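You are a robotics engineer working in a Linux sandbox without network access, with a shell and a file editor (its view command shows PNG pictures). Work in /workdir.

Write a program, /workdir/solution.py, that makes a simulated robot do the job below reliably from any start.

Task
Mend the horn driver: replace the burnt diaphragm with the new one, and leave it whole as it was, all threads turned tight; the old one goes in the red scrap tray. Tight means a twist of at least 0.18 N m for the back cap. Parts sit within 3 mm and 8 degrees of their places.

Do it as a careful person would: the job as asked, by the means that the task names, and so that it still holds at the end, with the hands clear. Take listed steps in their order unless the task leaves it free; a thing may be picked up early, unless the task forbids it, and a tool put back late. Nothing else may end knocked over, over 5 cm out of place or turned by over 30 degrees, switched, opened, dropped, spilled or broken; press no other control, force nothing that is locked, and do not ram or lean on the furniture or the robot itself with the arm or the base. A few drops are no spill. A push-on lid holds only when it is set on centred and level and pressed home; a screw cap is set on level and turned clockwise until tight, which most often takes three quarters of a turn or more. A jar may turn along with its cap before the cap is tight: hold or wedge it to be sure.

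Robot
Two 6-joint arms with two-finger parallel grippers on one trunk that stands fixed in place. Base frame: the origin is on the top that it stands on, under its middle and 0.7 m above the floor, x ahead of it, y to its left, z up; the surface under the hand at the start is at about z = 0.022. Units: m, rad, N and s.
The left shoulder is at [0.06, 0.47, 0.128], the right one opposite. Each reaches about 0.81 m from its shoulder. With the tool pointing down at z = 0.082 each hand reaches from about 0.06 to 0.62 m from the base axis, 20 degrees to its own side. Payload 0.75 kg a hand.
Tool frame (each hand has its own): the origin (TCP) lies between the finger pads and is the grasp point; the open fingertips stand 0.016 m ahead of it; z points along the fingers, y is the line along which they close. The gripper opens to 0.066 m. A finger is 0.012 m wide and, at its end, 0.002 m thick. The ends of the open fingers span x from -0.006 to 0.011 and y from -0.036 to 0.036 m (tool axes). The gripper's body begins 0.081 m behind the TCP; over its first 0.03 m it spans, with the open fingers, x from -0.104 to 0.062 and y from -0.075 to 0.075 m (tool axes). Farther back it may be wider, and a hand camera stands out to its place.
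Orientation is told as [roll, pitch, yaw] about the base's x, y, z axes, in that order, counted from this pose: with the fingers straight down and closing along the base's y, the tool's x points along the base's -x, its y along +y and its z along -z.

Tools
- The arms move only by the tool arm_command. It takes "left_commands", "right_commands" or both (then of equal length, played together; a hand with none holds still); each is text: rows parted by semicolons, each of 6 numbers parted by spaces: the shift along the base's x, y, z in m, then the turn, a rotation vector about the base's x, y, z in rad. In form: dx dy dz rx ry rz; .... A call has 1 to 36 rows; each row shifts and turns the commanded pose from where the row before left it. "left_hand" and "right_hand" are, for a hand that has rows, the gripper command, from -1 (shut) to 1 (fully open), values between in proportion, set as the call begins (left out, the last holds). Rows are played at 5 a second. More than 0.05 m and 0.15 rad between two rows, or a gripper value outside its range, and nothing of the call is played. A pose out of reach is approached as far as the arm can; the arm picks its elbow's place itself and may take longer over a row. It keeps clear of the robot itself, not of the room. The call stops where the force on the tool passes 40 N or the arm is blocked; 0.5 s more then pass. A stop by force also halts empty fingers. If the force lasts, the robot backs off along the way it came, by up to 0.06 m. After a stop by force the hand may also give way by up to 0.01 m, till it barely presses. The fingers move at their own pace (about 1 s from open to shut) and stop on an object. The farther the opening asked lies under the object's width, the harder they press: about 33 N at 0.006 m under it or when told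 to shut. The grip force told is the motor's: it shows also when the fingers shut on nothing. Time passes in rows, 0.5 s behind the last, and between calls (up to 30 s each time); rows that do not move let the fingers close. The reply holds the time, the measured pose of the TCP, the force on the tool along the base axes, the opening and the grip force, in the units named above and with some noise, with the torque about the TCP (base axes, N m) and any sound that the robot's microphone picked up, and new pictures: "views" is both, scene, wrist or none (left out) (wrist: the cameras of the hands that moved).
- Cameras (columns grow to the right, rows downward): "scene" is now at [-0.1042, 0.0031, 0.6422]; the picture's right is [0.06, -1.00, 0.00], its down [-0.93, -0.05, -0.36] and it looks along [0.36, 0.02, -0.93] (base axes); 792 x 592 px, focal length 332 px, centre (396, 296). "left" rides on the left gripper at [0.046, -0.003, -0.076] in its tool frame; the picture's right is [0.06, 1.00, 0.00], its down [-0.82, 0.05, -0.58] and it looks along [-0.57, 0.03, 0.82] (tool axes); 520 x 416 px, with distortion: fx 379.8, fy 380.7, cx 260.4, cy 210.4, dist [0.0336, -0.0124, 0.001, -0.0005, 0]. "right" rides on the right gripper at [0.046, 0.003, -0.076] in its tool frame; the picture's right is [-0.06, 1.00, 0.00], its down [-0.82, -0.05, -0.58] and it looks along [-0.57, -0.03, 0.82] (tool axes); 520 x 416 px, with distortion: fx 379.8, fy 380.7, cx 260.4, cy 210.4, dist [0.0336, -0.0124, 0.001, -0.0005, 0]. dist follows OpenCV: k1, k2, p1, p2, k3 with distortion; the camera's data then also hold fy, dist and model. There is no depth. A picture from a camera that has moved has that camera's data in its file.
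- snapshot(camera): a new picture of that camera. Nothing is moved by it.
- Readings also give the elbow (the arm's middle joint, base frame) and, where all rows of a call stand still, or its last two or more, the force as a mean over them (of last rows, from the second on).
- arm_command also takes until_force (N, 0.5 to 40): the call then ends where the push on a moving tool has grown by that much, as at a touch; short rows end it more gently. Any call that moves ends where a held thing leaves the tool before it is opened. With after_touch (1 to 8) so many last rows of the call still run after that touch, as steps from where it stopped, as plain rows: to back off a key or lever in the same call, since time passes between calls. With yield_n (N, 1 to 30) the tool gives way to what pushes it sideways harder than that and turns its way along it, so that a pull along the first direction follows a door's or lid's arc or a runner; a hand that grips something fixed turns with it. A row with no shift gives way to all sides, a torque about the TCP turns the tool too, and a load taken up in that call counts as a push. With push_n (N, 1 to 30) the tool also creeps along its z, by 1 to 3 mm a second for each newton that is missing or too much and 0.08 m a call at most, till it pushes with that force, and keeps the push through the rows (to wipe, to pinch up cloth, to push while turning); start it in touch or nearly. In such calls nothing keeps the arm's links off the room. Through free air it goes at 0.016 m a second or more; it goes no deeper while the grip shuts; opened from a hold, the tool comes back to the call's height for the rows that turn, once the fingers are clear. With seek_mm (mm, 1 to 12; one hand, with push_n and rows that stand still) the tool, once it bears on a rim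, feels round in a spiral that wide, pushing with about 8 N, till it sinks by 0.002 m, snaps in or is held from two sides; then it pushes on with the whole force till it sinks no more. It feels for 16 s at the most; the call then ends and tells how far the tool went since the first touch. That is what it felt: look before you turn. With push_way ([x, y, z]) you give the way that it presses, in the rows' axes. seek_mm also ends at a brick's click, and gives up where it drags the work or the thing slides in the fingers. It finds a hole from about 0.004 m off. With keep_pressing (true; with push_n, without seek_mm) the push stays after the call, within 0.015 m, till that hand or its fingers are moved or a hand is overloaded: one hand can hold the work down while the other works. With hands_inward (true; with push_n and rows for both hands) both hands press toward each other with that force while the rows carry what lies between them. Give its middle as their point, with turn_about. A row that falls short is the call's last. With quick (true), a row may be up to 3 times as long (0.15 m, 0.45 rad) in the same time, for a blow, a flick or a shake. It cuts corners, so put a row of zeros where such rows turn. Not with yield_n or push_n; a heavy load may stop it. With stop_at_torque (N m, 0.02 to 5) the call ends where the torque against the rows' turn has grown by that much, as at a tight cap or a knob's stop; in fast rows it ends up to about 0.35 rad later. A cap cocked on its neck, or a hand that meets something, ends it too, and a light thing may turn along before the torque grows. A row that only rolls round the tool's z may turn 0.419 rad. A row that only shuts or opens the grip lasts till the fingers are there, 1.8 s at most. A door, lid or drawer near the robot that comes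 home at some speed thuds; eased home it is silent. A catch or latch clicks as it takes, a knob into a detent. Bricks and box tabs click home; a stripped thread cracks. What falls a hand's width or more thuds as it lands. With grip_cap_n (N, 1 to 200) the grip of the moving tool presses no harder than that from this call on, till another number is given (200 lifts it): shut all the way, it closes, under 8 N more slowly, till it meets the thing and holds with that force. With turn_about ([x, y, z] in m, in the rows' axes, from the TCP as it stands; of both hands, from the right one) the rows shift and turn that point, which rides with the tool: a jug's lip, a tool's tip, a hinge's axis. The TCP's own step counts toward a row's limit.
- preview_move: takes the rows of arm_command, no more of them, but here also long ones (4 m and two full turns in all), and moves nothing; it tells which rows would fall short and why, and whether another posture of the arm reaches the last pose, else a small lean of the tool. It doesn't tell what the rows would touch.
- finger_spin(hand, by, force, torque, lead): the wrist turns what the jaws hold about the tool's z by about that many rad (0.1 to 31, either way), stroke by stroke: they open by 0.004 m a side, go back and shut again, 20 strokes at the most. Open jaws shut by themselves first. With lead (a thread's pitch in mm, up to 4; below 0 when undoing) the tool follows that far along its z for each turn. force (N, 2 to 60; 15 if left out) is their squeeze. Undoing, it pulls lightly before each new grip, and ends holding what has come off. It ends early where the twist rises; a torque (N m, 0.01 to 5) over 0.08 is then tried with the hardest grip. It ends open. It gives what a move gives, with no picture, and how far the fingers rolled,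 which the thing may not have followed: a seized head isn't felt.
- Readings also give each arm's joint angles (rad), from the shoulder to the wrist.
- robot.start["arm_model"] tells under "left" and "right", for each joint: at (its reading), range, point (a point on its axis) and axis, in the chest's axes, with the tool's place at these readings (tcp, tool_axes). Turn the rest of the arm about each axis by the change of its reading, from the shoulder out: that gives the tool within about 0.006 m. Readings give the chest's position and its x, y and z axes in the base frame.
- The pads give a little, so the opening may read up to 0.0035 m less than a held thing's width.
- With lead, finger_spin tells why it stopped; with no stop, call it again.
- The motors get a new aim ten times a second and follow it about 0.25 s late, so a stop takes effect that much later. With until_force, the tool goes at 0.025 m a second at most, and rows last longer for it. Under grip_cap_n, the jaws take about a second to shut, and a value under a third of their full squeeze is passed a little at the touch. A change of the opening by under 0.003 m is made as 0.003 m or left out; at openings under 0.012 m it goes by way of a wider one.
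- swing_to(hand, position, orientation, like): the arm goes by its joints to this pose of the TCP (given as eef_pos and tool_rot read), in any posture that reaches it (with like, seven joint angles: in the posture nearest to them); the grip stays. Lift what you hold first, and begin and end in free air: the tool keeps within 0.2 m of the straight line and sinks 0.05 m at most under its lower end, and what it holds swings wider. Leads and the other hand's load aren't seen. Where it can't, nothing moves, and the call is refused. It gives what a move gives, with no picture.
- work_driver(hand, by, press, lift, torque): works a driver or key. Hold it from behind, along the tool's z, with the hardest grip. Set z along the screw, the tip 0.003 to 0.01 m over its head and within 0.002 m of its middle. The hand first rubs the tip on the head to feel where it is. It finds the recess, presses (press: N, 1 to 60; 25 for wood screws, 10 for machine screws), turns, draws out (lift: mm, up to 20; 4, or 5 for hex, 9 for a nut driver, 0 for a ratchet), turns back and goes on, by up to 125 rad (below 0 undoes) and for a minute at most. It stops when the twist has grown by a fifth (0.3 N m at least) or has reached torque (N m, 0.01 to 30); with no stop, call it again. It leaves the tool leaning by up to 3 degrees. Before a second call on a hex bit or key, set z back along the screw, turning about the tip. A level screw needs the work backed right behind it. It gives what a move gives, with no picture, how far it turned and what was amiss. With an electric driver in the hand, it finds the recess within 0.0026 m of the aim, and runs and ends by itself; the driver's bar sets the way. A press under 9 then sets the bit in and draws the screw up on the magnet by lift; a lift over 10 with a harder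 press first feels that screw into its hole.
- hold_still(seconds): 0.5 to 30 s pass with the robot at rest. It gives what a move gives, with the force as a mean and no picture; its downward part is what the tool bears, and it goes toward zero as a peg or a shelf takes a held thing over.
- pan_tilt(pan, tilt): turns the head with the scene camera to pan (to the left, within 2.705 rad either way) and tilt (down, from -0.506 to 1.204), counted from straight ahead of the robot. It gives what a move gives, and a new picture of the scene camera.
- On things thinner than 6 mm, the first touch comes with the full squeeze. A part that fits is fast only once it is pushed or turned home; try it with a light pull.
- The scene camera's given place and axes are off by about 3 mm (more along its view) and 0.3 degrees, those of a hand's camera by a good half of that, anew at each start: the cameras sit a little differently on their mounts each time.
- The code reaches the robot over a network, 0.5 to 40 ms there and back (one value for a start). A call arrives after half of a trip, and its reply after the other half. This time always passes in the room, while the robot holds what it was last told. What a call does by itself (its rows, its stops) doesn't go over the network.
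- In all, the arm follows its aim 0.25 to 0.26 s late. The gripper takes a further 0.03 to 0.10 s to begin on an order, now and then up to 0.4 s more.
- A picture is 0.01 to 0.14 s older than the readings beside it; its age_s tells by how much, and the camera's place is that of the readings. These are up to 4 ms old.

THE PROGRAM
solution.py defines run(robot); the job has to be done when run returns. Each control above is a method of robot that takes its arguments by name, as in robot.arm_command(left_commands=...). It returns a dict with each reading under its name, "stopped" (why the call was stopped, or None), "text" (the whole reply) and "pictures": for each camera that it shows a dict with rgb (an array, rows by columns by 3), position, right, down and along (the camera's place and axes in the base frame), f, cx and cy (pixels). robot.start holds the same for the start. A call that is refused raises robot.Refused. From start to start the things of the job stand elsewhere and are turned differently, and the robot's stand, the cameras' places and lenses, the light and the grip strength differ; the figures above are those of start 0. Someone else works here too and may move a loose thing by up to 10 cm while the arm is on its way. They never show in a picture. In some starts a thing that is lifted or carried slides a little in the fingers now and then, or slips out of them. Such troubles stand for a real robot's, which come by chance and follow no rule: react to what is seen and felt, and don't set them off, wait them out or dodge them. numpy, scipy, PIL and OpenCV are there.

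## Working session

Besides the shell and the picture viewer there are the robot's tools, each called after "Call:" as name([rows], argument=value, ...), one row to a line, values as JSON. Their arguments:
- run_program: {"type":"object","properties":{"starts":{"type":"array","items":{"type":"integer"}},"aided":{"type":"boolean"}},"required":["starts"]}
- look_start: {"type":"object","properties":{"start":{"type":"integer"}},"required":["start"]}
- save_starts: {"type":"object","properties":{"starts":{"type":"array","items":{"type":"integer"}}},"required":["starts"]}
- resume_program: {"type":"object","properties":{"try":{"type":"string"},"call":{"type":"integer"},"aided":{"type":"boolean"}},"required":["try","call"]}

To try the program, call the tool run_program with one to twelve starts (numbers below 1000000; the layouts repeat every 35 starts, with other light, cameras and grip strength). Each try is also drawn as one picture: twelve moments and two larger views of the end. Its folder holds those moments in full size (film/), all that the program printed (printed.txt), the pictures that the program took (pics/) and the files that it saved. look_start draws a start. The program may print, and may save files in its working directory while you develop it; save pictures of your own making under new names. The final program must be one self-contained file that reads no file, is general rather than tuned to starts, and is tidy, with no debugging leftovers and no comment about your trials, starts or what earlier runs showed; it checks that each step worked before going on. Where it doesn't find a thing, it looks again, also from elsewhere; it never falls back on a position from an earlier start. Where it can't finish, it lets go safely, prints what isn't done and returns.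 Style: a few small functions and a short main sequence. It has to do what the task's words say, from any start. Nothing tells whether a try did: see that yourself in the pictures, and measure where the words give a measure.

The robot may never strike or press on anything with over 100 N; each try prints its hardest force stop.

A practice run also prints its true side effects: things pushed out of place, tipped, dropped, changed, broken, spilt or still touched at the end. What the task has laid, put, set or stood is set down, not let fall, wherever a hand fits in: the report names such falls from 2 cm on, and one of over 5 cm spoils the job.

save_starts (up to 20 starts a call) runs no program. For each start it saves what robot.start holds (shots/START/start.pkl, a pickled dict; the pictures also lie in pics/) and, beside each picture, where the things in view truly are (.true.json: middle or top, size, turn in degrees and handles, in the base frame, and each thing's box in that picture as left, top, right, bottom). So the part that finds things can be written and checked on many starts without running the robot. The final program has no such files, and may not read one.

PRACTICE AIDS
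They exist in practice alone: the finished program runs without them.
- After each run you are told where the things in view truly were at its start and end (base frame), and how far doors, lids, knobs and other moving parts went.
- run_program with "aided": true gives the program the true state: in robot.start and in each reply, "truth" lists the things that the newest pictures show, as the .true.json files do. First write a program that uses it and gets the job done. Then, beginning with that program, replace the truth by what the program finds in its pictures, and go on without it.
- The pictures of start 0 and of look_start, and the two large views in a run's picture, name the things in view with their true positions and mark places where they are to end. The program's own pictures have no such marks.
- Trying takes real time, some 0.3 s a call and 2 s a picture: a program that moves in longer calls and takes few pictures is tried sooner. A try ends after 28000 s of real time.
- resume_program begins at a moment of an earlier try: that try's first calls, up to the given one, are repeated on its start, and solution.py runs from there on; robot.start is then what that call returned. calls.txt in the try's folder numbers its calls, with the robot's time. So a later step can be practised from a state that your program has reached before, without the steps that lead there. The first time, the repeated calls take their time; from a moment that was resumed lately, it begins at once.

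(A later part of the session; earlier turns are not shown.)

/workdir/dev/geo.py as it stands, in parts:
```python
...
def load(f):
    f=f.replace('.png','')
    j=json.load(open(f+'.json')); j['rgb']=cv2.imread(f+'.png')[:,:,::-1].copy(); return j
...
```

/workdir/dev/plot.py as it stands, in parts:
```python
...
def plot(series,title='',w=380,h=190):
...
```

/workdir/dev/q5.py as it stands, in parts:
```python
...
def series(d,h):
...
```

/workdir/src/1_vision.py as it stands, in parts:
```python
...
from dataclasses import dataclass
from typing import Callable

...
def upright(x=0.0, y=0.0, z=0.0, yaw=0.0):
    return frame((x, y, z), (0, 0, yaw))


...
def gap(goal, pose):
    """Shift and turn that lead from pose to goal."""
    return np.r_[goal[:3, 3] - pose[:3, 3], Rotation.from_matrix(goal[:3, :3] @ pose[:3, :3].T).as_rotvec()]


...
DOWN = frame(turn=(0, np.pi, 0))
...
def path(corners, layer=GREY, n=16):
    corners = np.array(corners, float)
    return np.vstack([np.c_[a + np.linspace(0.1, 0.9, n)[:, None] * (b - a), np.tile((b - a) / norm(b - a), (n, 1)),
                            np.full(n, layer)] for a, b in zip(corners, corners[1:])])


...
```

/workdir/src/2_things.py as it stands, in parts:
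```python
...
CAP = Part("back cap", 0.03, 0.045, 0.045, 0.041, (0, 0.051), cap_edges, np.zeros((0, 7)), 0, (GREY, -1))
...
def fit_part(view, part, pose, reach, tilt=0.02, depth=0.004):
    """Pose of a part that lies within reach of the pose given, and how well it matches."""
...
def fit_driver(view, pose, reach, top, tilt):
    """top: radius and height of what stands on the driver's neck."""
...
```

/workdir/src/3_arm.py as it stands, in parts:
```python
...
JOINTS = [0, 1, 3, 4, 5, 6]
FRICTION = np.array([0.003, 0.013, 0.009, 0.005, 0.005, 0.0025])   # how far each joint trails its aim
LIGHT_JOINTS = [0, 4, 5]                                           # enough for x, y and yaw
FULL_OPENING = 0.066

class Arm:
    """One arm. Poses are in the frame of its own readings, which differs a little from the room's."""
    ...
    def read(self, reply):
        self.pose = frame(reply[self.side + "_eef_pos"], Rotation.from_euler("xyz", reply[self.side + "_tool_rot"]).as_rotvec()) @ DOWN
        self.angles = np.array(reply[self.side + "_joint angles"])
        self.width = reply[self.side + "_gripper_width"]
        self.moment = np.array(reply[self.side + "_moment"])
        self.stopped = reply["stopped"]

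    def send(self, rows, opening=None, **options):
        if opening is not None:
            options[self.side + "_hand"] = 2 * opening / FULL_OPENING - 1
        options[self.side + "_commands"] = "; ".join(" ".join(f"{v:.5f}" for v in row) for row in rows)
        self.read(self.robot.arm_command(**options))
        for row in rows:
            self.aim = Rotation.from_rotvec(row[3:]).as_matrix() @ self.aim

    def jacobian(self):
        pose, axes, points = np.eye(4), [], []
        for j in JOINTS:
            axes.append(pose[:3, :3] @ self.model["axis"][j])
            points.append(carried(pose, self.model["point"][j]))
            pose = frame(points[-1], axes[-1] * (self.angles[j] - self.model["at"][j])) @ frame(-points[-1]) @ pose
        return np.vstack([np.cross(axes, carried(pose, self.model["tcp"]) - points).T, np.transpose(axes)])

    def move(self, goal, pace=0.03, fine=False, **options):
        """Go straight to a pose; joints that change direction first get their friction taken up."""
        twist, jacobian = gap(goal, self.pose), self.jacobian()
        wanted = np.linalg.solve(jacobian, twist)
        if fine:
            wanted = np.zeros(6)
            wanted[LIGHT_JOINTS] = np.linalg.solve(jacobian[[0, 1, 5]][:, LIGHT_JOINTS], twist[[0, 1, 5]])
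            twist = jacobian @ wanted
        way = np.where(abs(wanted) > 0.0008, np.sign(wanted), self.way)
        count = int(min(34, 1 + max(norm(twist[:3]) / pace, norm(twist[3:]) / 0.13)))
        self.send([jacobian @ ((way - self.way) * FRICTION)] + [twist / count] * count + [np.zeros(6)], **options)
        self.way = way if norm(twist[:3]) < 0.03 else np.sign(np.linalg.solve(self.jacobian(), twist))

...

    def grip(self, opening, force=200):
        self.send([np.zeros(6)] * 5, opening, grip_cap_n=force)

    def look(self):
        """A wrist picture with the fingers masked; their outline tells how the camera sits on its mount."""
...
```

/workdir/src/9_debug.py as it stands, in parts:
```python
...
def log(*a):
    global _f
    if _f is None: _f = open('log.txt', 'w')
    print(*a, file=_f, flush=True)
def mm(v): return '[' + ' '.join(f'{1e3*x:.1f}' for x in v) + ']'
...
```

View /workdir/dev/z.png

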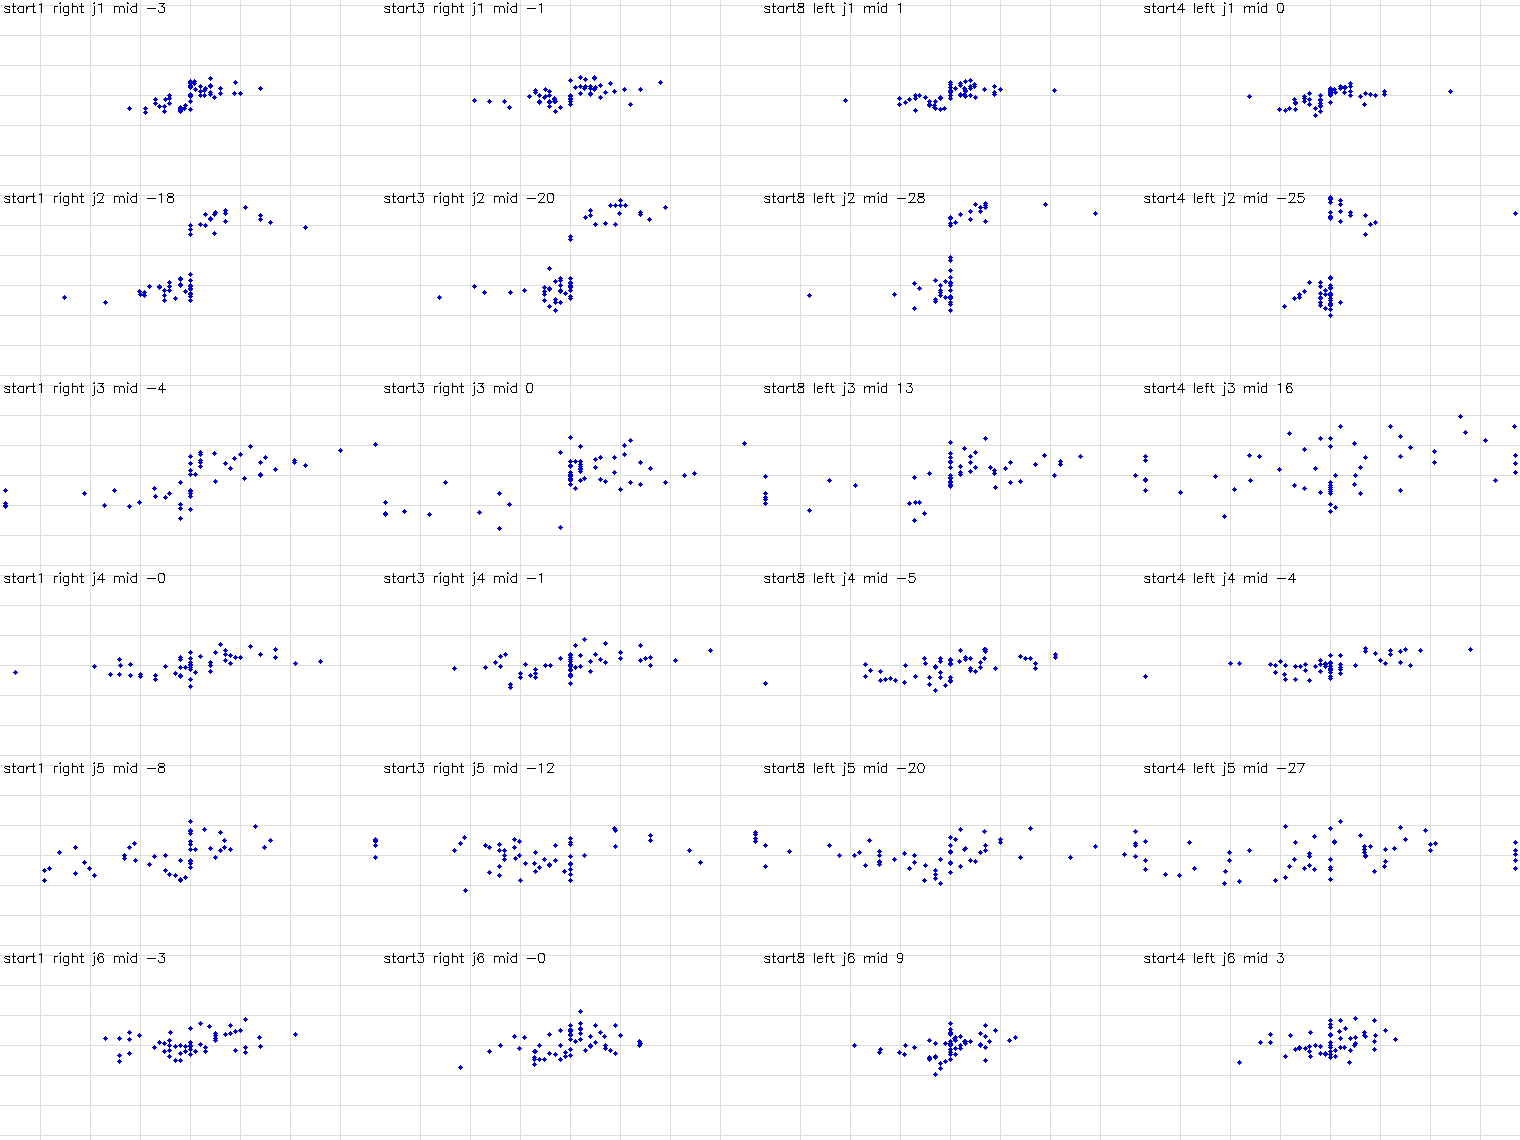

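```bash
cd /workdir; cat > dev/q6.py <<'E'
import sys; sys.path.insert(0,'dev'); from q5 import *
np.set_printoptions(suppress=True,linewidth=200)
Q,E,T=series('runs/010_start3','right')
for i in range(3,50): print(i,'dq',*[f'{x:4.0f}' for x in (Q[i]-Q[i-1])*1e3],' E',*[f'{x:4.0f}' for x in E[i]*1e3],' tau',*[f'{x:5.2f}' for x in T[i]])
E
python dev/q6.py
```

```text
3 dq    2   -3   11    4   -9   -1  E    5  -26   10   -3  -14   -3  tau  0.16  0.10 -1.74  0.06 -1.19  0.01
4 dq    3   -4  -25  -12   26   -2  E    4  -14   -2   -8  -14    5  tau -0.09  0.78  1.15  0.04  0.35  0.06
5 dq    4    0   23    1  -23    9  E   -1   -3    0    6  -10   -3  tau -0.13 -0.38 -0.91 -0.08 -0.37 -0.01
6 dq   -6    0    2    2  -10   -7  E   -4   -4   -1    2   -7   -7  tau -0.26 -0.28 -0.92 -0.15 -0.39 -0.01
7 dq    4    0    0    2    0   -4  E    1   -4   -3    2   -6   -3  tau -0.23  0.19 -0.82 -0.15 -0.68  0.00
8 dq   -5    0    1    0    0    0  E   -2   -3   -4    1   -8    6  tau  0.26 -0.19 -0.45  0.06 -0.28 -0.04
9 dq    5   19    6   -7  -17    5  E    1    6   -1   -4   -9    6  tau -0.07 -0.74 -0.63  0.02  0.03 -0.01
10 dq   -4   16    0   10    0    4  E   -4    2   -1    1   -8    2  tau  0.23 -0.54  0.17  0.04  0.24 -0.02
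11 dq    4   -5    0   -8    3   -2  E   -1  -23   -1   -4  -12   -5  tau -0.29  0.92 -0.26 -0.09 -0.75  0.02
12 dq    0   -2    0    0    0    0  E   -1  -22   -1   -4  -15    2  tau -0.31  0.59 -0.24 -0.07 -0.54  0.02
13 dq    0   -3    0    0   -7    0  E   -2  -18    0   -5  -11    3  tau  0.06 -0.04 -2.01  0.04 -1.30  0.00
14 dq    0    0    0   -4    9    0  E   -3  -18   -1   -1   -3    4  tau  0.12  0.32 -1.50  0.10 -1.33 -0.00
15 dq    0   -2    0    0   -4    7  E   -3  -17   -1   -1  -15   -1  tau  0.14 -0.10 -1.46  0.11 -0.87 -0.00
16 dq  -16    0  -83   14   88  -16  E   -3  -20   -9    1   -7   -2  tau -0.22  1.08  0.79 -0.15 -0.09  0.01
17 dq   12   -5   25  -17  -11    7  E   -4  -22    1   -2   -9   -1  tau -0.01  0.38 -1.35  0.06 -1.06  0.02
18 dq  -12    0  -18   15   16   -5  E   -5  -20  -12    2   -5   -5  tau -0.05  1.06  0.80 -0.06 -0.08  0.05
19 dq    5    3    9  -10   -7   -3  E    1    3    6   -5  -17   -4  tau  0.13 -0.55 -0.20  0.11  0.10 -0.02
20 dq    2   -3    2    5    0    0  E   -1  -24    5    3  -18    5  tau -0.13  0.78 -0.46 -0.10 -0.82  0.00
21 dq   -3   -4    0    4   -7    8  E   -7  -21    5    0  -15   -2  tau -0.36 -0.28 -1.84 -0.07 -1.09  0.00
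22 dq   -6    0    0    1    9  -14  E   -1  -19    3   -1   -9   -1  tau  0.26  0.05 -1.41  0.06 -1.17 -0.05
23 dq    9    0    2    0  -13    7  E    0  -19    2   -2  -13    3  tau -0.29 -0.15 -1.82 -0.10 -1.17 -0.02
24 dq   -3    9   19  -12  -22    2  E   -3    7   -2   -7   -8    3  tau -0.35 -0.83 -0.33 -0.13  0.29 -0.01
25 dq    3   10    9    7  -13    4  E    1    4    1    0  -10   -0  tau  0.25 -0.44 -0.66  0.05 -0.13 -0.03
26 dq   -7  -12  -41   -7   51   -7  E    0  -22  -12   -5   -5   -2  tau -0.09  0.95  0.47 -0.08 -0.27  0.00
27 dq   18  -26   35   21  -21   10  E    3  -24   11    1  -24    3  tau -0.04 -0.09 -1.88 -0.03 -1.20 -0.02
28 dq   -2   -4   14  -10  -16    4  E   -5  -21    5   -3  -18   -1  tau -0.08  0.18 -1.70  0.05 -1.21  0.00
29 dq   -4    4  -12   10    9   -6  E   -5    4   -9    3   -9   -5  tau  0.44  0.57  1.77  0.12  0.91 -0.00
30 dq    0    0    0   -9    0    0  E   -4  -23   13   -0  -20   -4  tau  0.10  0.23 -1.31  0.09 -1.04  0.01
31 dq    6   -5   16   16  -10    2  E   -2  -21    3   -1  -12    2  tau  0.15  0.16 -1.78  0.02 -1.27 -0.02
32 dq  -13    0    0    0    0  -10  E   -3  -19    1   -1  -15   -1  tau -0.04  0.45 -0.49  0.00 -0.55 -0.01
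33 dq    7    0    2    0  -13    5  E   -0  -20    3   -1  -12    0  tau  0.13 -0.11 -1.77  0.06 -1.10 -0.04
34 dq   -8   -2    0    2    9   -7  E   -2  -18   -0   -1   -4   -3  tau  0.02 -0.20 -1.72  0.00 -1.28  0.01
35 dq   14   10   10  -23  -16   14  E    1    9   -4   -2   -9   -0  tau  0.12 -1.10 -1.14  0.07 -0.15 -0.03
36 dq   -6   14    5   16  -14  -11  E   -3    4    3    2  -15    2  tau  0.03 -0.64 -0.16 -0.01  0.29 -0.01
37 dq    4  -19  -33  -14   42   14  E    2  -20  -12   -1   -4    0  tau  0.05  0.75  0.34  0.04 -0.24 -0.01
38 dq  -19    9   -2   28   -7  -22  E   -3    1    8    4  -15   -8  tau  0.17 -0.62 -0.53  0.02  0.03 -0.03
39 dq    0   -5    2   -7    0   -7  E    4  -25   10   -2  -16   -5  tau  0.07 -0.10 -1.74  0.12 -1.19 -0.01
40 dq    1   -2    5    3   -3    1  E    1  -21    5    8  -14    1  tau -0.58 -0.13 -1.86 -0.30 -1.19 -0.01
41 dq   -3   -2    2    6   -5    0  E   -3  -22    4    1  -13    5  tau  0.14 -0.13 -1.72  0.07 -1.08  0.01
42 dq   -4    0    2    0    0    0  E    0  -22    3    1  -15   -2  tau  0.46  0.24 -0.96  0.20 -0.73  0.01
43 dq    6    0    0    0   -4   -1  E    2  -22    4    3  -15   -4  tau -0.22  0.42 -0.66 -0.05 -0.69  0.00
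44 dq   -4    0    0    0    0   -6  E   -3  -20    1    2  -12   -0  tau  0.17 -0.38 -1.54  0.14 -0.84 -0.00
45 dq    0   -2    3    0   -3    6  E   -3  -20   -1    2   -9    4  tau  0.11 -0.21 -1.82  0.11 -1.10  0.01
46 dq    5   14    7  -14  -11    7  E    1    4   -2    2   -7   -0  tau  0.05 -0.50 -0.06  0.07  0.18  0.03
47 dq   -3    7   11   14  -14   -7  E   -2    1    7    6  -19   -4  tau  0.12 -0.82 -0.69  0.03  0.03 -0.01
48 dq    3  -17  -28  -13   37    3  E    2  -22  -13    3   -6   -2  tau -0.09  1.33  0.80 -0.03 -0.24  0.01
49 dq   11   10  -14  -15   16   14  E    1    7  -17   -0   -7    1  tau  0.17  0.56  1.91  0.06  1.01 -0.06
```

```bash
cd /workdir; cat > dev/exp2.py <<'E'


def run(robot):
    a=Arm(robot,'right'); b=Arm(robot,'left'); out={}
    b.move(upright(0.17,0.26,0.26,-np.pi/2)@DOWN)
    a.move(upright(0.17,-0.26,0.26,np.pi/2)@DOWN)
    a.move(upright(0.14,-0.05,0.14,np.pi/2)@DOWN)
    J=a.jacobian(); p0=a.pose.copy(); c=np.zeros(6)
    def go(key,dqs):
        nonlocal c
        dqs=np.array(dqs)*1e-3; a.send(dqs@J.T); c=c+dqs.sum(0)
        out.setdefault(key,[]).append((c*1e3,np.linalg.solve(J,gap(a.pose,p0))*1e3,gap(a.pose,p0)*1e3))
    I=np.eye(6)
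    for j,st in((0,.7),(3,1),(4,1.2),(2,2)):
        for sg,n in((1,14),(-1,24),(1,10)):
            for k in range(n): go(('ramp',j),[I[j]*sg*st])
    rng=np.random.default_rng(1); amp=np.array([4,18,10,6,8,4.])
    for name,env,rep in(('fast',np.linspace(1.8,.4,20),1),('slow',np.linspace(1.4,.4,16),2)):
        t0=np.zeros(6)
        for k in range(14):
            t=rng.uniform(-5,5,6); seq=[np.zeros(6)]
            for i,e in enumerate(env): seq+=[t-t0+amp*e*(-1)**i]*rep
            seq+=[t-t0]*2; t0=t
            go((name,),np.diff(seq,axis=0))
    _pk.dump((J,out),open('out.pkl','wb'))
E
cat src/1_vision.py src/2_things.py src/3_arm.py dev/exp2.py src/9_debug.py > solution.py
```

```text
(no output)
```

Call:
run_program(starts=[1,3], aided=true)

```text
start 1: the program ran to its end; ended at 323 s after 223 calls; force stops 0; side effects: none; picture: runs/011_start1/film.png
truly, at the start (base frame, m): new diaphragm middle [0.14, 0.127, 0.01], turned -118.0 degrees; back cap middle [0.14, -0.05, 0.067], turned -90.0 degrees; scrap top [0.098, -0.233, 0.004], turned -58.0 degrees; radio volume knob middle [0.341, 0.11, 0.106], turned to 0.0 degrees (shut 0.0, open 270.0); radio tuning knob middle [0.341, 0.133, 0.106], turned to 0.0 degrees (shut 0.0, open 270.0); radio tone knob middle [0.341, 0.156, 0.106], turned to 0.0 degrees (shut 0.0, open 270.0); amplifier board middle [0.356, -0.003, 0.066], turned -90.0 degrees; radio mode slider middle [0.34, 0.195, 0.104], slid to 0.0 (shut 0.0, open 0.012); blue amplifier lead middle [0.401, 0.009, 0.054]; three-inch woofer middle [0.399, -0.056, 0.067], turned -78.0 degrees; terminal tag middle [0.364, -0.082, 0.051], turned -40.0 degrees; small transformer middle [0.468, -0.007, 0.063], turned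 -132.0 degrees; portable radio middle [0.365, 0.196, 0.057], turned -90.0 degrees; subwoofer cabinet middle [0.407, -0.373, 0.109], turned -54.0 degrees; square speaker box middle [0.405, -0.047, 0.026], turned -90.0 degrees; short cream wire middle [0.409, -0.099, 0.051], turned -90.0 degrees
truly, at the end (base frame, m): new diaphragm middle [0.14, 0.127, 0.01], turned -118.0 degrees; back cap middle [0.14, -0.05, 0.067], turned -90.0 degrees; scrap top [0.098, -0.233, 0.004], turned -58.0 degrees; horn driver magnet middle [0.14, -0.05, 0.036], turned -90.0 degrees; red scrap tray middle [0.098, -0.233, 0.013], turned -58.0 degrees; amplifier board middle [0.356, -0.003, 0.066], turned -90.0 degrees; terminal tag middle [0.364, -0.082, 0.051], turned -40.0 degrees; right bench drawer middle [0.125, -0.12, -0.103], slid to 0.0 (shut 0.0, open 0.28); radio mode slider middle [0.34, 0.195, 0.104], slid to 0.0 (shut 0.0, open 0.012); radio volume knob middle [0.341, 0.11, 0.106], turned to 0.0 degrees (shut 0.0, open 270.0); white parts tray middle [0.126, 0.177, 0.007], turned -118.0 degrees; radio tone knob middle [0.341, 0.156, 0.106], turned to 0.0 degrees (shut 0.0, open 270.0); three-inch woofer middle [0.399, -0.056, 0.067], turned -78.0 degrees; radio tuning knob middle [0.341, 0.133, 0.106], turned to 0.0 degrees (shut 0.0, open 270.0); blue amplifier lead middle [0.401, 0.009, 0.054]; square speaker box middle [0.405, -0.047, 0.026], turned -90.0 degrees
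truly, parts that move: radio volume knob turns from 0 (shut) to 270 (open) degrees: 0 at the start, 0 to 0 on the way, 0 at the end; radio tuning knob turns from 0 (shut) to 270 (open) degrees: 0 at the start, 0 to 0 on the way, 0 at the end; radio tone knob turns from 0 (shut) to 270 (open) degrees: 0 at the start, 0 to 0 on the way, 0 at the end; radio mode slider slides from 0 (shut) to 12 (open) mm: 0 at the start, 0 to 0 on the way, 0 at the end; right bench drawer slides from 0 (shut) to 280 (open) mm: 0 at the start, 0 to 0 on the way, 0 at the end

start 3: the program ran to its end; ended at 315 s after 223 calls; force stops 0; side effects: none; picture: runs/011_start3/film.png
truly, at the start (base frame, m): new diaphragm middle [0.123, 0.143, 0.01], turned -88.0 degrees; back cap middle [0.14, -0.05, 0.067], turned -90.0 degrees; scrap top [0.107, -0.221, 0.004], turned -121.0 degrees; radio volume knob middle [0.341, 0.11, 0.106], turned to 0.0 degrees (shut 0.0, open 270.0); amplifier board middle [0.356, -0.003, 0.066], turned -90.0 degrees; radio tuning knob middle [0.341, 0.133, 0.106], turned to 0.0 degrees (shut 0.0, open 270.0); radio tone knob middle [0.341, 0.156, 0.106], turned to 0.0 degrees (shut 0.0, open 270.0); three-inch woofer middle [0.399, -0.056, 0.067], turned -78.0 degrees; blue amplifier lead middle [0.401, 0.009, 0.054]; terminal tag middle [0.364, -0.082, 0.051], turned -40.0 degrees; square speaker box middle [0.405, -0.047, 0.026], turned -90.0 degrees; short cream wire middle [0.409, -0.099, 0.051], turned -90.0 degrees; small transformer middle [0.468, -0.007, 0.063], turned -132.0 degrees; subwoofer cabinet middle [0.407, -0.373, 0.109], turned -54.0 degrees; horn driver magnet middle [0.14, -0.05, 0.036], turned -90.0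 degrees; red crocodile clip middle [0.482, -0.046, 0.053], turned 118.0 degrees
truly, at the end (base frame, m): new diaphragm middle [0.123, 0.143, 0.01], turned -88.0 degrees; back cap middle [0.14, -0.05, 0.067], turned -90.0 degrees; scrap top [0.107, -0.221, 0.004], turned -121.0 degrees; horn driver magnet middle [0.14, -0.05, 0.036], turned -90.0 degrees; red scrap tray middle [0.107, -0.221, 0.013], turned -121.0 degrees; amplifier board middle [0.356, -0.003, 0.066], turned -90.0 degrees; right bench drawer middle [0.125, -0.12, -0.103], slid to 0.0 (shut 0.0, open 0.28); radio tone knob middle [0.341, 0.156, 0.106], turned to 0.0 degrees (shut 0.0, open 270.0); radio volume knob middle [0.341, 0.11, 0.106], turned to 0.0 degrees (shut 0.0, open 270.0); white parts tray middle [0.087, 0.18, 0.007], turned -88.0 degrees; radio tuning knob middle [0.341, 0.133, 0.106], turned to 0.0 degrees (shut 0.0, open 270.0); three-inch woofer middle [0.399, -0.056, 0.067], turned -78.0 degrees; blue amplifier lead middle [0.401, 0.009, 0.054]; square speaker box middle [0.405, -0.047, 0.026], turned -90.0 degrees; portable radio middle [0.365, 0.196, 0.057], turned -90.0 degrees; blue cable hank middle [0.433, 0.256, 0.062], turned -90.0 degrees
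truly, parts that move: radio volume knob turns from 0 (shut) to 270 (open) degrees: 0 at the start, 0 to 0 on the way, 0 at the end; radio tuning knob turns from 0 (shut) to 270 (open) degrees: 0 at the start, 0 to 0 on the way, 0 at the end; radio tone knob turns from 0 (shut) to 270 (open) degrees: 0 at the start, 0 to 0 on the way, 0 at the end; right bench drawer slides from 0 (shut) to 280 (open) mm: 0 at the start, 0 to 0 on the way, 0 at the end
```

```bash
cd /workdir; cat > dev/q7.py <<'E'
import sys,pickle,numpy as np,cv2; sys.path.insert(0,'dev'); from plot import plot
np.set_printoptions(suppress=True,linewidth=200,precision=1)
R=[]
for s in(1,3):
    J,out=pickle.load(open(f'runs/011_start{s}/out.pkl','rb')); row=[]
    for k,v in out.items():
        c=np.array([x[0] for x in v]); q=np.array([x[1] for x in v])
        if k[0]=='ramp':
            j=k[1]; x=np.array([x[2] for x in v]); ax=1 if j==4 else 2 if j==2 else 0
            row.append(plot([c[:,j]-c[0,j],(x[:,ax]-x[0,ax])/J[ax,j]],f'{s} j{j+1}'))
        else: e=c-q; print(s,k,'mean',e.mean(0),'sd',e.std(0),'cart sd',(e@J.T).std(0))
    R.append(np.hstack(row))
cv2.imwrite('dev/z.png',np.vstack(R))
E
python dev/q7.py
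```

```text
1 ('fast',) mean [ -3.7 -15.   14.4   0.3  -1.6  -6.7] sd [1.6 2.4 2.7 0.7 2.2 2.8] cart sd [0.7 0.6 1.2 3.3 0.9 2.4]
1 ('slow',) mean [ -6.6 -11.3  14.7   0.5  -1.9  -8.6] sd [1.6 2.  3.5 1.  2.2 2.6] cart sd [0.6 0.7 1.3 2.7 1.3 1.9]
3 ('fast',) mean [ 3.7 -5.9  3.2  1.5  5.6 -0.3] sd [1.5 3.4 4.5 1.4 2.6 2.7] cart sd [0.7 0.9 1.5 3.9 1.4 2.1]
3 ('slow',) mean [ 6.3 -2.2 -1.5 -2.9  6.9  3.9] sd [2.2 2.9 5.1 1.4 3.3 3.2] cart sd [1.  0.9 1.2 3.5 1.6 2.1]
```

View /workdir/dev/z.png

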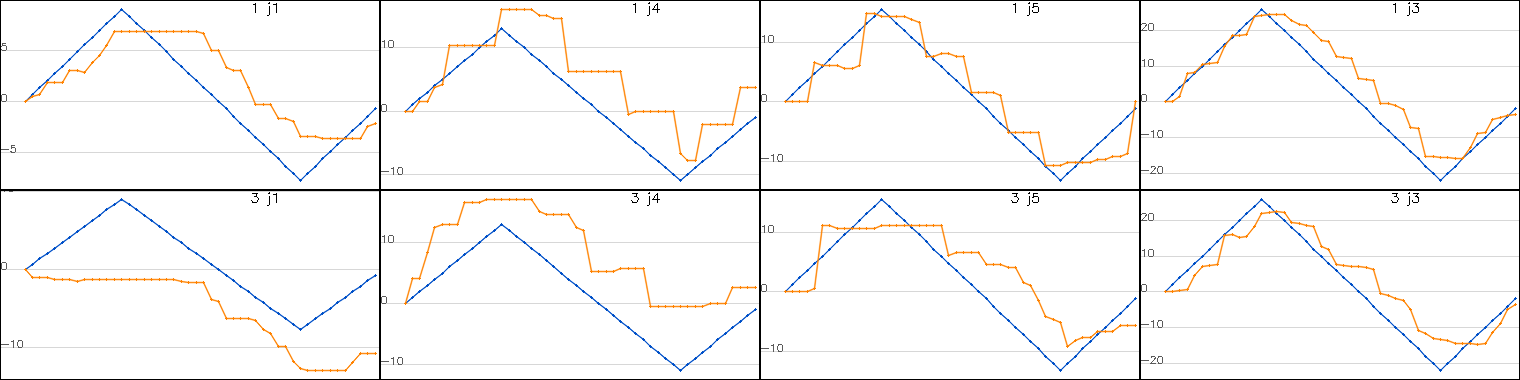

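```bash
cd /workdir; cat > dev/q8.py <<'E'
import sys,pickle,numpy as np,cv2
np.set_printoptions(suppress=True,linewidth=200,precision=1)
for s in(1,3):
    J,out=pickle.load(open(f'runs/011_start{s}/out.pkl','rb'))
    for j in (0,3,4):
        v=out['ramp',j]; q=np.array([x[1] for x in v]); x=np.array([x[2] for x in v]); print(s,'ramp j',j+1)
        for i in range(1,len(q)):
            d=q[i]-q[i-1]; dx=x[i]-x[i-1]
            if abs(dx[:3]).max()>.45: print('  ',i,d,dx[:3],end='\n' )
E
python dev/q8.py
```

```text
1 ramp j 1
   1 [ 0.9  3.2 -5.7  0.4  0.6  2.8] [-0.2  1.5  0.3]
   3 [ 1.1 -0.9  0.2  0.4 -1.3 -1. ] [-0.5  0.3  0.3]
   6 [ 1.2  0.3 -0.5  0.   0.2  1.2] [-0.5  0.2  0. ]
   11 [ 1.1  0.7 -2.7  0.   2.   1.1] [-0.4  0.4  0.5]
   12 [ 1.6  1.  -1.1  0.   0.1 -0.4] [-0.6  0.4 -0.1]
   25 [-1.7 -0.2  0.3 -0.  -0.1  0.3] [ 0.7 -0.2  0. ]
   27 [-1.7 -0.1  0.5 -0.  -0.4  0.3] [ 0.7 -0.2 -0.1]
   30 [-1.6  0.8 -0.9 -0.   0.  -1.6] [ 0.7  0.1 -0.1]
   31 [-1.7 -0.2  0.3 -0.  -0.1 -1.7] [ 0.7 -0.2  0. ]
   34 [-1.5 -0.1  0.9  0.  -0.7  1.5] [ 0.6 -0.2 -0.2]
   37 [-1.5 -0.4 -0.1 -0.   0.5  0.5] [ 0.6 -0.2  0.2]
   46 [ 1.4  1.3 -1.9 -0.4  2.5  1.5] [-0.5  0.1  0. ]
1 ramp j 4
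   6 [ 0.3 -1.1  1.6  5.4 -1.5  0.2] [-1.2  0.1  0. ]
   13 [-0.1  1.1 -2.7  6.   2.7  0.6] [-1.1  0.4  0.3]
   22 [-0.4  0.9 -0.6 -7.4  0.3  1.2] [ 1.6 -0.2 -0.2]
   30 [ 0.2 -0.2 -0.1 -7.4  0.8  2.8] [ 1.3 -0.4  0.1]
   37 [ 0.1 -1.2  1.3 -7.1 -1.6 -2.4] [ 1.3 -0.3  0.1]
   40 [ 0.2  0.2  0.7  5.4 -1.9 -0.9] [-1.1  0.4 -0.3]
   45 [ 0.2 -0.3 -0.6  5.   1.9 -1.8] [-1.1  0.   0.3]
1 ramp j 5
   4 [-1.1  0.7 -0.7  0.6  7.2 -1.2] [ 0.1 -1.3 -0.1]
   11 [ 0.4 -0.9  2.3  0.6  5.8  0.2] [-0.6 -1.7 -0.3]
   19 [-1.  -0.1  0.1  1.2 -5.9 -1.2] [0.4 1.1 0. ]
   25 [ 1.4  1.5 -2.6 -1.4 -2.3  1.7] [-0.1  1.2  0.1]
   30 [-0.1 -0.7  0.7 -0.6 -7.2  0. ] [0.4 1.2 0.1]
   35 [-0.   1.7 -2.2  0.6 -2.4 -0.1] [ 0.1  1.1 -0.1]
   47 [-0.6  0.4 -0.9  0.2  9.7 -0.7] [-0.1 -1.7  0.1]
3 ramp j 1
   1 [ 0.3  1.2 -6.3 -1.  -0.1  1.5] [0.4 1.7 1.3]
   25 [-2.2 -0.7 -0.  -0.   0.7 -1.2] [ 0.9 -0.3  0.3]
   27 [-1.8 -0.5  1.1 -0.9 -0.8  2.4] [ 0.9 -0.3 -0.1]
   32 [-1.2  0.4 -0.2  0.  -0.2  0.8] [ 0.5  0.  -0.1]
   34 [-2.1  0.5 -1.   1.   0.7 -0.3] [0.7 0.  0.1]
   36 [-1.9  0.2 -0.  -0.1 -0.2 -1.8] [ 0.8 -0.1 -0.1]
   45 [ 0.7 -0.1  0.5  1.  -0.2 -1.5] [-0.5  0.  -0.1]
3 ramp j 4
   1 [ 1.9 -0.2  0.2  0.1 -0.1  1.8] [-0.8  0.1  0. ]
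   3 [ 1.9  0.2 -0.2  0.1  0.1  1.9] [-0.8  0.2  0. ]
   4 [ 2.2 -1.   2.5 -0.9 -1.7  4.3] [-0.8 -0.2 -0.3]
   8 [-0.3 -0.  -0.3  4.5 -0.9  0.8] [-0.7  0.4  0.1]
   24 [ 0.6 -0.3  1.3 -1.  -6.3  0.8] [ 0.1  0.9 -0.3]
   25 [ 0.  -1.5  2.9 -7.  -2.7  1.5] [ 1.3 -0.5 -0.2]
   33 [ 0.4 -0.6  0.2 -7.4  1.1  2. ] [ 1.2 -0.5  0.2]
   44 [ 1.3  0.7 -1.  -0.   0.3 -0.7] [-0.5  0.3  0. ]
3 ramp j 5
   5 [-1.1  0.7 -0.7  0.9 11.4 -1.1] [-0.1 -2.1  0. ]
   22 [-0.5  0.3  0.4  1.9 -5.5 -0.9] [ 0.   1.  -0.3]
   32 [ 1.9 -0.2  0.2  0.5 -2.   1.7] [-0.8  0.5  0. ]
   34 [-0.4  0.5 -0.5  0.4 -2.  -0.5] [ 0.2  0.5 -0.1]
   35 [-0.  -0.4  0.2  0.6 -2.7 -0.2] [0.  0.5 0.1]
   38 [ 0.4 -0.1  0.3 -1.2 -4.6  0.7] [ 0.2  0.8 -0.1]
   39 [-0.1 -0.2  2.3 -0.  -2.1 -0.1] [ 0.  -0.2 -0.6]
```

```bash
cd /workdir; python - <<'E'
import re
s=open('src/3_arm.py').read()
a=s.index('FRICTION ='); b=s.index('FULL_OPENING =')
s=s[:a]+'''FRICTION = np.array([1.5, 11, 4, 0.5, 1, 1]) / 1000        # how far each joint trails its aim, rad
SCATTER = np.array([0.3, 0.9, 0.7, 0.6, 0.6, 0.15]) / 1000  # error that moving a sticky joint brings, m
WEIGHTS = np.array([1, 1, 0.7, 0.06, 0.06, 0.03])          # what errors of shift and turn count for
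'''+s[b:]
a=s.index('    def move('); b=s.index('    def grip(')
s=s[:a]+'''    def plan(self, goal):
        """Joint steps toward a pose, leaving out joints that would add more error than they take away."""
        effect, miss = WEIGHTS[:, None] * self.jacobian(), WEIGHTS * gap(goal, self.pose)
        plans = [np.linalg.lstsq(effect * used, miss, rcond=None)[0] * used for used in product((0, 1), repeat=6)]
        return min(plans, key=lambda steps: norm(effect @ steps - miss) ** 2 + norm(SCATTER[steps != 0]) ** 2)

    def move(self, goal, pace=0.03, **options):
        """Go straight to a pose; joints that change direction first get their friction taken up."""
        steps, jacobian = self.plan(goal), self.jacobian()
        twist, way = jacobian @ steps, np.where(steps != 0, np.sign(steps), self.way)
        count = int(min(34, 1 + max(norm(twist[:3]) / pace, norm(twist[3:]) / 0.13)))
        self.send([jacobian @ ((way - self.way) * FRICTION)] + [twist / count] * count + [np.zeros(6)], **options)
        self.way = way if norm(twist[:3]) < 0.04 else np.sign(np.linalg.solve(self.jacobian(), twist))

    def settle(self, goal, pace=0.03, tries=6):
        """Move, and correct by the readings for as long as that helps."""
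        for _ in range(tries):
            if self.plan(goal)[:5].any() or abs(gap(goal, self.pose)[5]) > 0.01:
                self.move(goal, pace)

    def roll(self, angle, rise=0.0, pace=0.4, **options):
        """Turn about the wrist's own axis, anticlockwise as seen from above."""
        count = int(abs(angle) / pace) + 1
        self.send([np.r_[-self.aim[:, 2] * rise, -self.aim[:, 2] * angle] / count] * count + [np.zeros(6)], **options)

    def easy_yaw(self, place):
        """The yaw at which the wrist is in the middle of its range."""
        x, y = np.array(place[:2]) - self.model["point"][0][:2]
        return np.arctan2(y, x)

'''+s[b:]
open('src/3_arm.py','w').write(s)
s=open('src/1_vision.py').read()
s=s.replace('from typing import Callable','from itertools import product\nfrom typing import Callable')
open('src/1_vision.py','w').write(s)
E
cat > dev/exp3.py <<'E'


def run(robot):
    arms=[Arm(robot,s) for s in('left','right')]
    for a in arms:
        a.move(upright(0.17,0.26*a.outward,0.26,-a.outward*np.pi/2)@DOWN)
    cy=[t for t in robot.start['truth'] if t['name']=='back cap'][0]['centre'][1]
    d=upright(.14,cy,0); yaw=a.easy_yaw(d[:3,3]); log('yaw',yaw)
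    a.move(d@upright(0,0,.17,yaw)@DOWN)
    d,q=fit_driver(a.look(),d,.025,(.031,.08),.1)
    a.roll(-2.6); yaw-=2.6
    g=d@upright(0,0,.122,yaw)@DOWN; a.settle(g); log('MISS',mm(gap(g,a.pose)))
    h=CAP.seat
    for k in range(6):
        v=a.look(); d,q=fit_driver(v,d,.003,(.031,.082),.005 if k else .05); c,q=fit_part(v,CAP,d@upright(z=h),.003)
        rel=(inv(d)@c)[:3,3]; h=rel[2]; log('CAP',mm(rel))
        g=d@upright(*rel)@upright(z=.051,yaw=yaw)@DOWN; a.settle(g,.005); log('MISS',mm(gap(g,a.pose)))
        a.grip(0.03)
        if k==5: break
        a.roll(5.2,.0016); a.grip(.06); robot.snapshot(camera='right'); a.roll(-5.2)
    a.move(upright(z=.01)@a.pose,.003); v=a.look(); fit_driver(v,d,.003,(.031,.092),.005); fit_part(v,CAP,d@upright(z=h+.01),.003)
    a.move(upright(z=.03)@a.pose,.005); v=a.look()
E
cat src/1_vision.py src/2_things.py src/3_arm.py dev/exp3.py src/9_debug.py > solution.py
```

```text
(no output)
```

Call:
run_program(starts=[1,8], aided=true)

```text
start 1: the program ran to its end; ended at 105 s after 67 calls; force stops 0; side effects: hd cap is still touched; picture: runs/012_start1/film.png
truly, at the start (base frame, m): new diaphragm middle [0.14, 0.127, 0.01], turned -118.0 degrees; back cap middle [0.14, -0.05, 0.067], turned -90.0 degrees; scrap top [0.098, -0.233, 0.004], turned -58.0 degrees; radio volume knob middle [0.341, 0.11, 0.106], turned to 0.0 degrees (shut 0.0, open 270.0); radio tuning knob middle [0.341, 0.133, 0.106], turned to 0.0 degrees (shut 0.0, open 270.0); radio tone knob middle [0.341, 0.156, 0.106], turned to 0.0 degrees (shut 0.0, open 270.0); amplifier board middle [0.356, -0.003, 0.066], turned -90.0 degrees; radio mode slider middle [0.34, 0.195, 0.104], slid to 0.0 (shut 0.0, open 0.012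); blue amplifier lead middle [0.401, 0.009, 0.054]; three-inch woofer middle [0.399, -0.056, 0.067], turned -78.0 degrees; terminal tag middle [0.364, -0.082, 0.051], turned -40.0 degrees; small transformer middle [0.468, -0.007, 0.063], turned -132.0 degrees; portable radio middle [0.365, 0.196, 0.057], turned -90.0 degrees; subwoofer cabinet middle [0.407, -0.373, 0.109], turned -54.0 degrees; square speaker box middle [0.405, -0.047, 0.026], turned -90.0 degrees; short cream wire middle [0.409, -0.099, 0.051], turned -90.0 degrees
truly, at the end (base frame, m): new diaphragm middle [0.14, 0.127, 0.01], turned -118.0 degrees; back cap middle [0.14, -0.051, 0.109], turned -42.0 degrees; burnt diaphragm middle [0.14, -0.05, 0.059], turned -90.0 degrees; scrap top [0.098, -0.233, 0.004], turned -58.0 degrees; horn driver magnet middle [0.14, -0.05, 0.036], turned -90.0 degrees; red scrap tray middle [0.098, -0.233, 0.013], turned -58.0 degrees; amplifier board middle [0.356, -0.003, 0.066], turned -90.0 degrees; terminal tag middle [0.364, -0.082, 0.051], turned -40.0 degrees; right bench drawer middle [0.125, -0.12, -0.103], slid to 0.0 (shut 0.0, open 0.28); radio mode slider middle [0.34, 0.195, 0.104], slid to 0.0 (shut 0.0, open 0.012); radio volume knob middle [0.341, 0.11, 0.106], turned to 0.0 degrees (shut 0.0, open 270.0); white parts tray middle [0.126, 0.177, 0.007], turned -118.0 degrees; radio tone knob middle [0.341, 0.156, 0.106], turned to 0.0 degrees (shut 0.0, open 270.0); three-inch woofer middle [0.399, -0.056, 0.067], turned -78.0 degrees; radio tuning knob middle [0.341, 0.133, 0.106], turned to 0.0 degrees (shut 0.0, open 270.0); blue amplifier lead middle [0.401, 0.009, 0.054]
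truly, parts that move: radio volume knob turns from 0 (shut) to 270 (open) degrees: 0 at the start, 0 to 0 on the way, 0 at the end; radio tuning knob turns from 0 (shut) to 270 (open) degrees: 0 at the start, 0 to 0 on the way, 0 at the end; radio tone knob turns from 0 (shut) to 270 (open) degrees: 0 at the start, 0 to 0 on the way, 0 at the end; radio mode slider slides from 0 (shut) to 12 (open) mm: 0 at the start, 0 to 0 on the way, 0 at the end; right bench drawer slides from 0 (shut) to 280 (open) mm: 0 at the start, 0 to 0 on the way, 0 at the end

start 8: the program ran to its end; ended at 103 s after 66 calls; force stops 0; side effects: hd cap is still touched; picture: runs/012_start8/film.png
truly, at the start (base frame, m): new diaphragm middle [0.117, 0.171, 0.01], turned -115.0 degrees; back cap middle [0.14, 0.0, 0.067], turned -90.0 degrees; scrap top [0.138, -0.203, 0.004], turned -72.0 degrees; radio volume knob middle [0.341, 0.16, 0.106], turned to 0.0 degrees (shut 0.0, open 270.0); radio tuning knob middle [0.341, 0.183, 0.106], turned to 0.0 degrees (shut 0.0, open 270.0); radio tone knob middle [0.341, 0.206, 0.106], turned to 0.0 degrees (shut 0.0, open 270.0); radio mode slider middle [0.34, 0.245, 0.104], slid to 0.0 (shut 0.0, open 0.012); amplifier board middle [0.356, 0.047, 0.066], turned -90.0 degrees; blue amplifier lead middle [0.401, 0.059, 0.054]; portable radio middle [0.365, 0.246, 0.057], turned -90.0 degrees; three-inch woofer middle [0.399, -0.006, 0.067], turned -78.0 degrees; blue cable hank middle [0.433, 0.306, 0.062], turned -90.0 degrees; small transformer middle [0.468, 0.043, 0.063], turned -132.0 degrees; terminal tag middle [0.364, -0.032, 0.051], turned -40.0 degrees; subwoofer cabinet middle [0.407, -0.323,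 0.109], turned -54.0 degrees; square speaker box middle [0.405, 0.003, 0.026], turned -90.0 degrees
truly, at the end (base frame, m): new diaphragm middle [0.117, 0.171, 0.01], turned -115.0 degrees; back cap middle [0.141, -0.001, 0.11], turned -175.0 degrees; burnt diaphragm middle [0.141, -0.003, 0.059], turned -91.0 degrees; scrap top [0.138, -0.203, 0.004], turned -72.0 degrees; horn driver magnet middle [0.141, -0.003, 0.036], turned -91.0 degrees; amplifier board middle [0.356, 0.047, 0.066], turned -90.0 degrees; terminal tag middle [0.364, -0.032, 0.051], turned -40.0 degrees; red scrap tray middle [0.138, -0.203, 0.013], turned -72.0 degrees; radio mode slider middle [0.34, 0.245, 0.104], slid to 0.0 (shut 0.0, open 0.012); radio tone knob middle [0.341, 0.206, 0.106], turned to 0.0 degrees (shut 0.0, open 270.0); right bench drawer middle [0.125, -0.07, -0.103], slid to 0.0 (shut 0.0, open 0.28); radio tuning knob middle [0.341, 0.183, 0.106], turned to 0.0 degrees (shut 0.0, open 270.0); radio volume knob middle [0.341, 0.16, 0.106], turned to 0.0 degrees (shut 0.0, open 270.0); white parts tray middle [0.101, 0.22, 0.007], turned -115.0 degrees; three-inch woofer middle [0.399, -0.006, 0.067], turned -78.0 degrees; blue amplifier lead middle [0.401, 0.059, 0.054]
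truly, parts that move: radio volume knob turns from 0 (shut) to 270 (open) degrees: 0 at the start, 0 to 0 on the way, 0 at the end; radio tuning knob turns from 0 (shut) to 270 (open) degrees: 0 at the start, 0 to 0 on the way, 0 at the end; radio tone knob turns from 0 (shut) to 270 (open) degrees: 0 at the start, 0 to 0 on the way, 0 at the end; radio mode slider slides from 0 (shut) to 12 (open) mm: 0 at the start, 0 to 0 on the way, 0 at the end; right bench drawer slides from 0 (shut) to 280 (open) mm: 0 at the start, 0 to 0 on the way, 0 at the end
```

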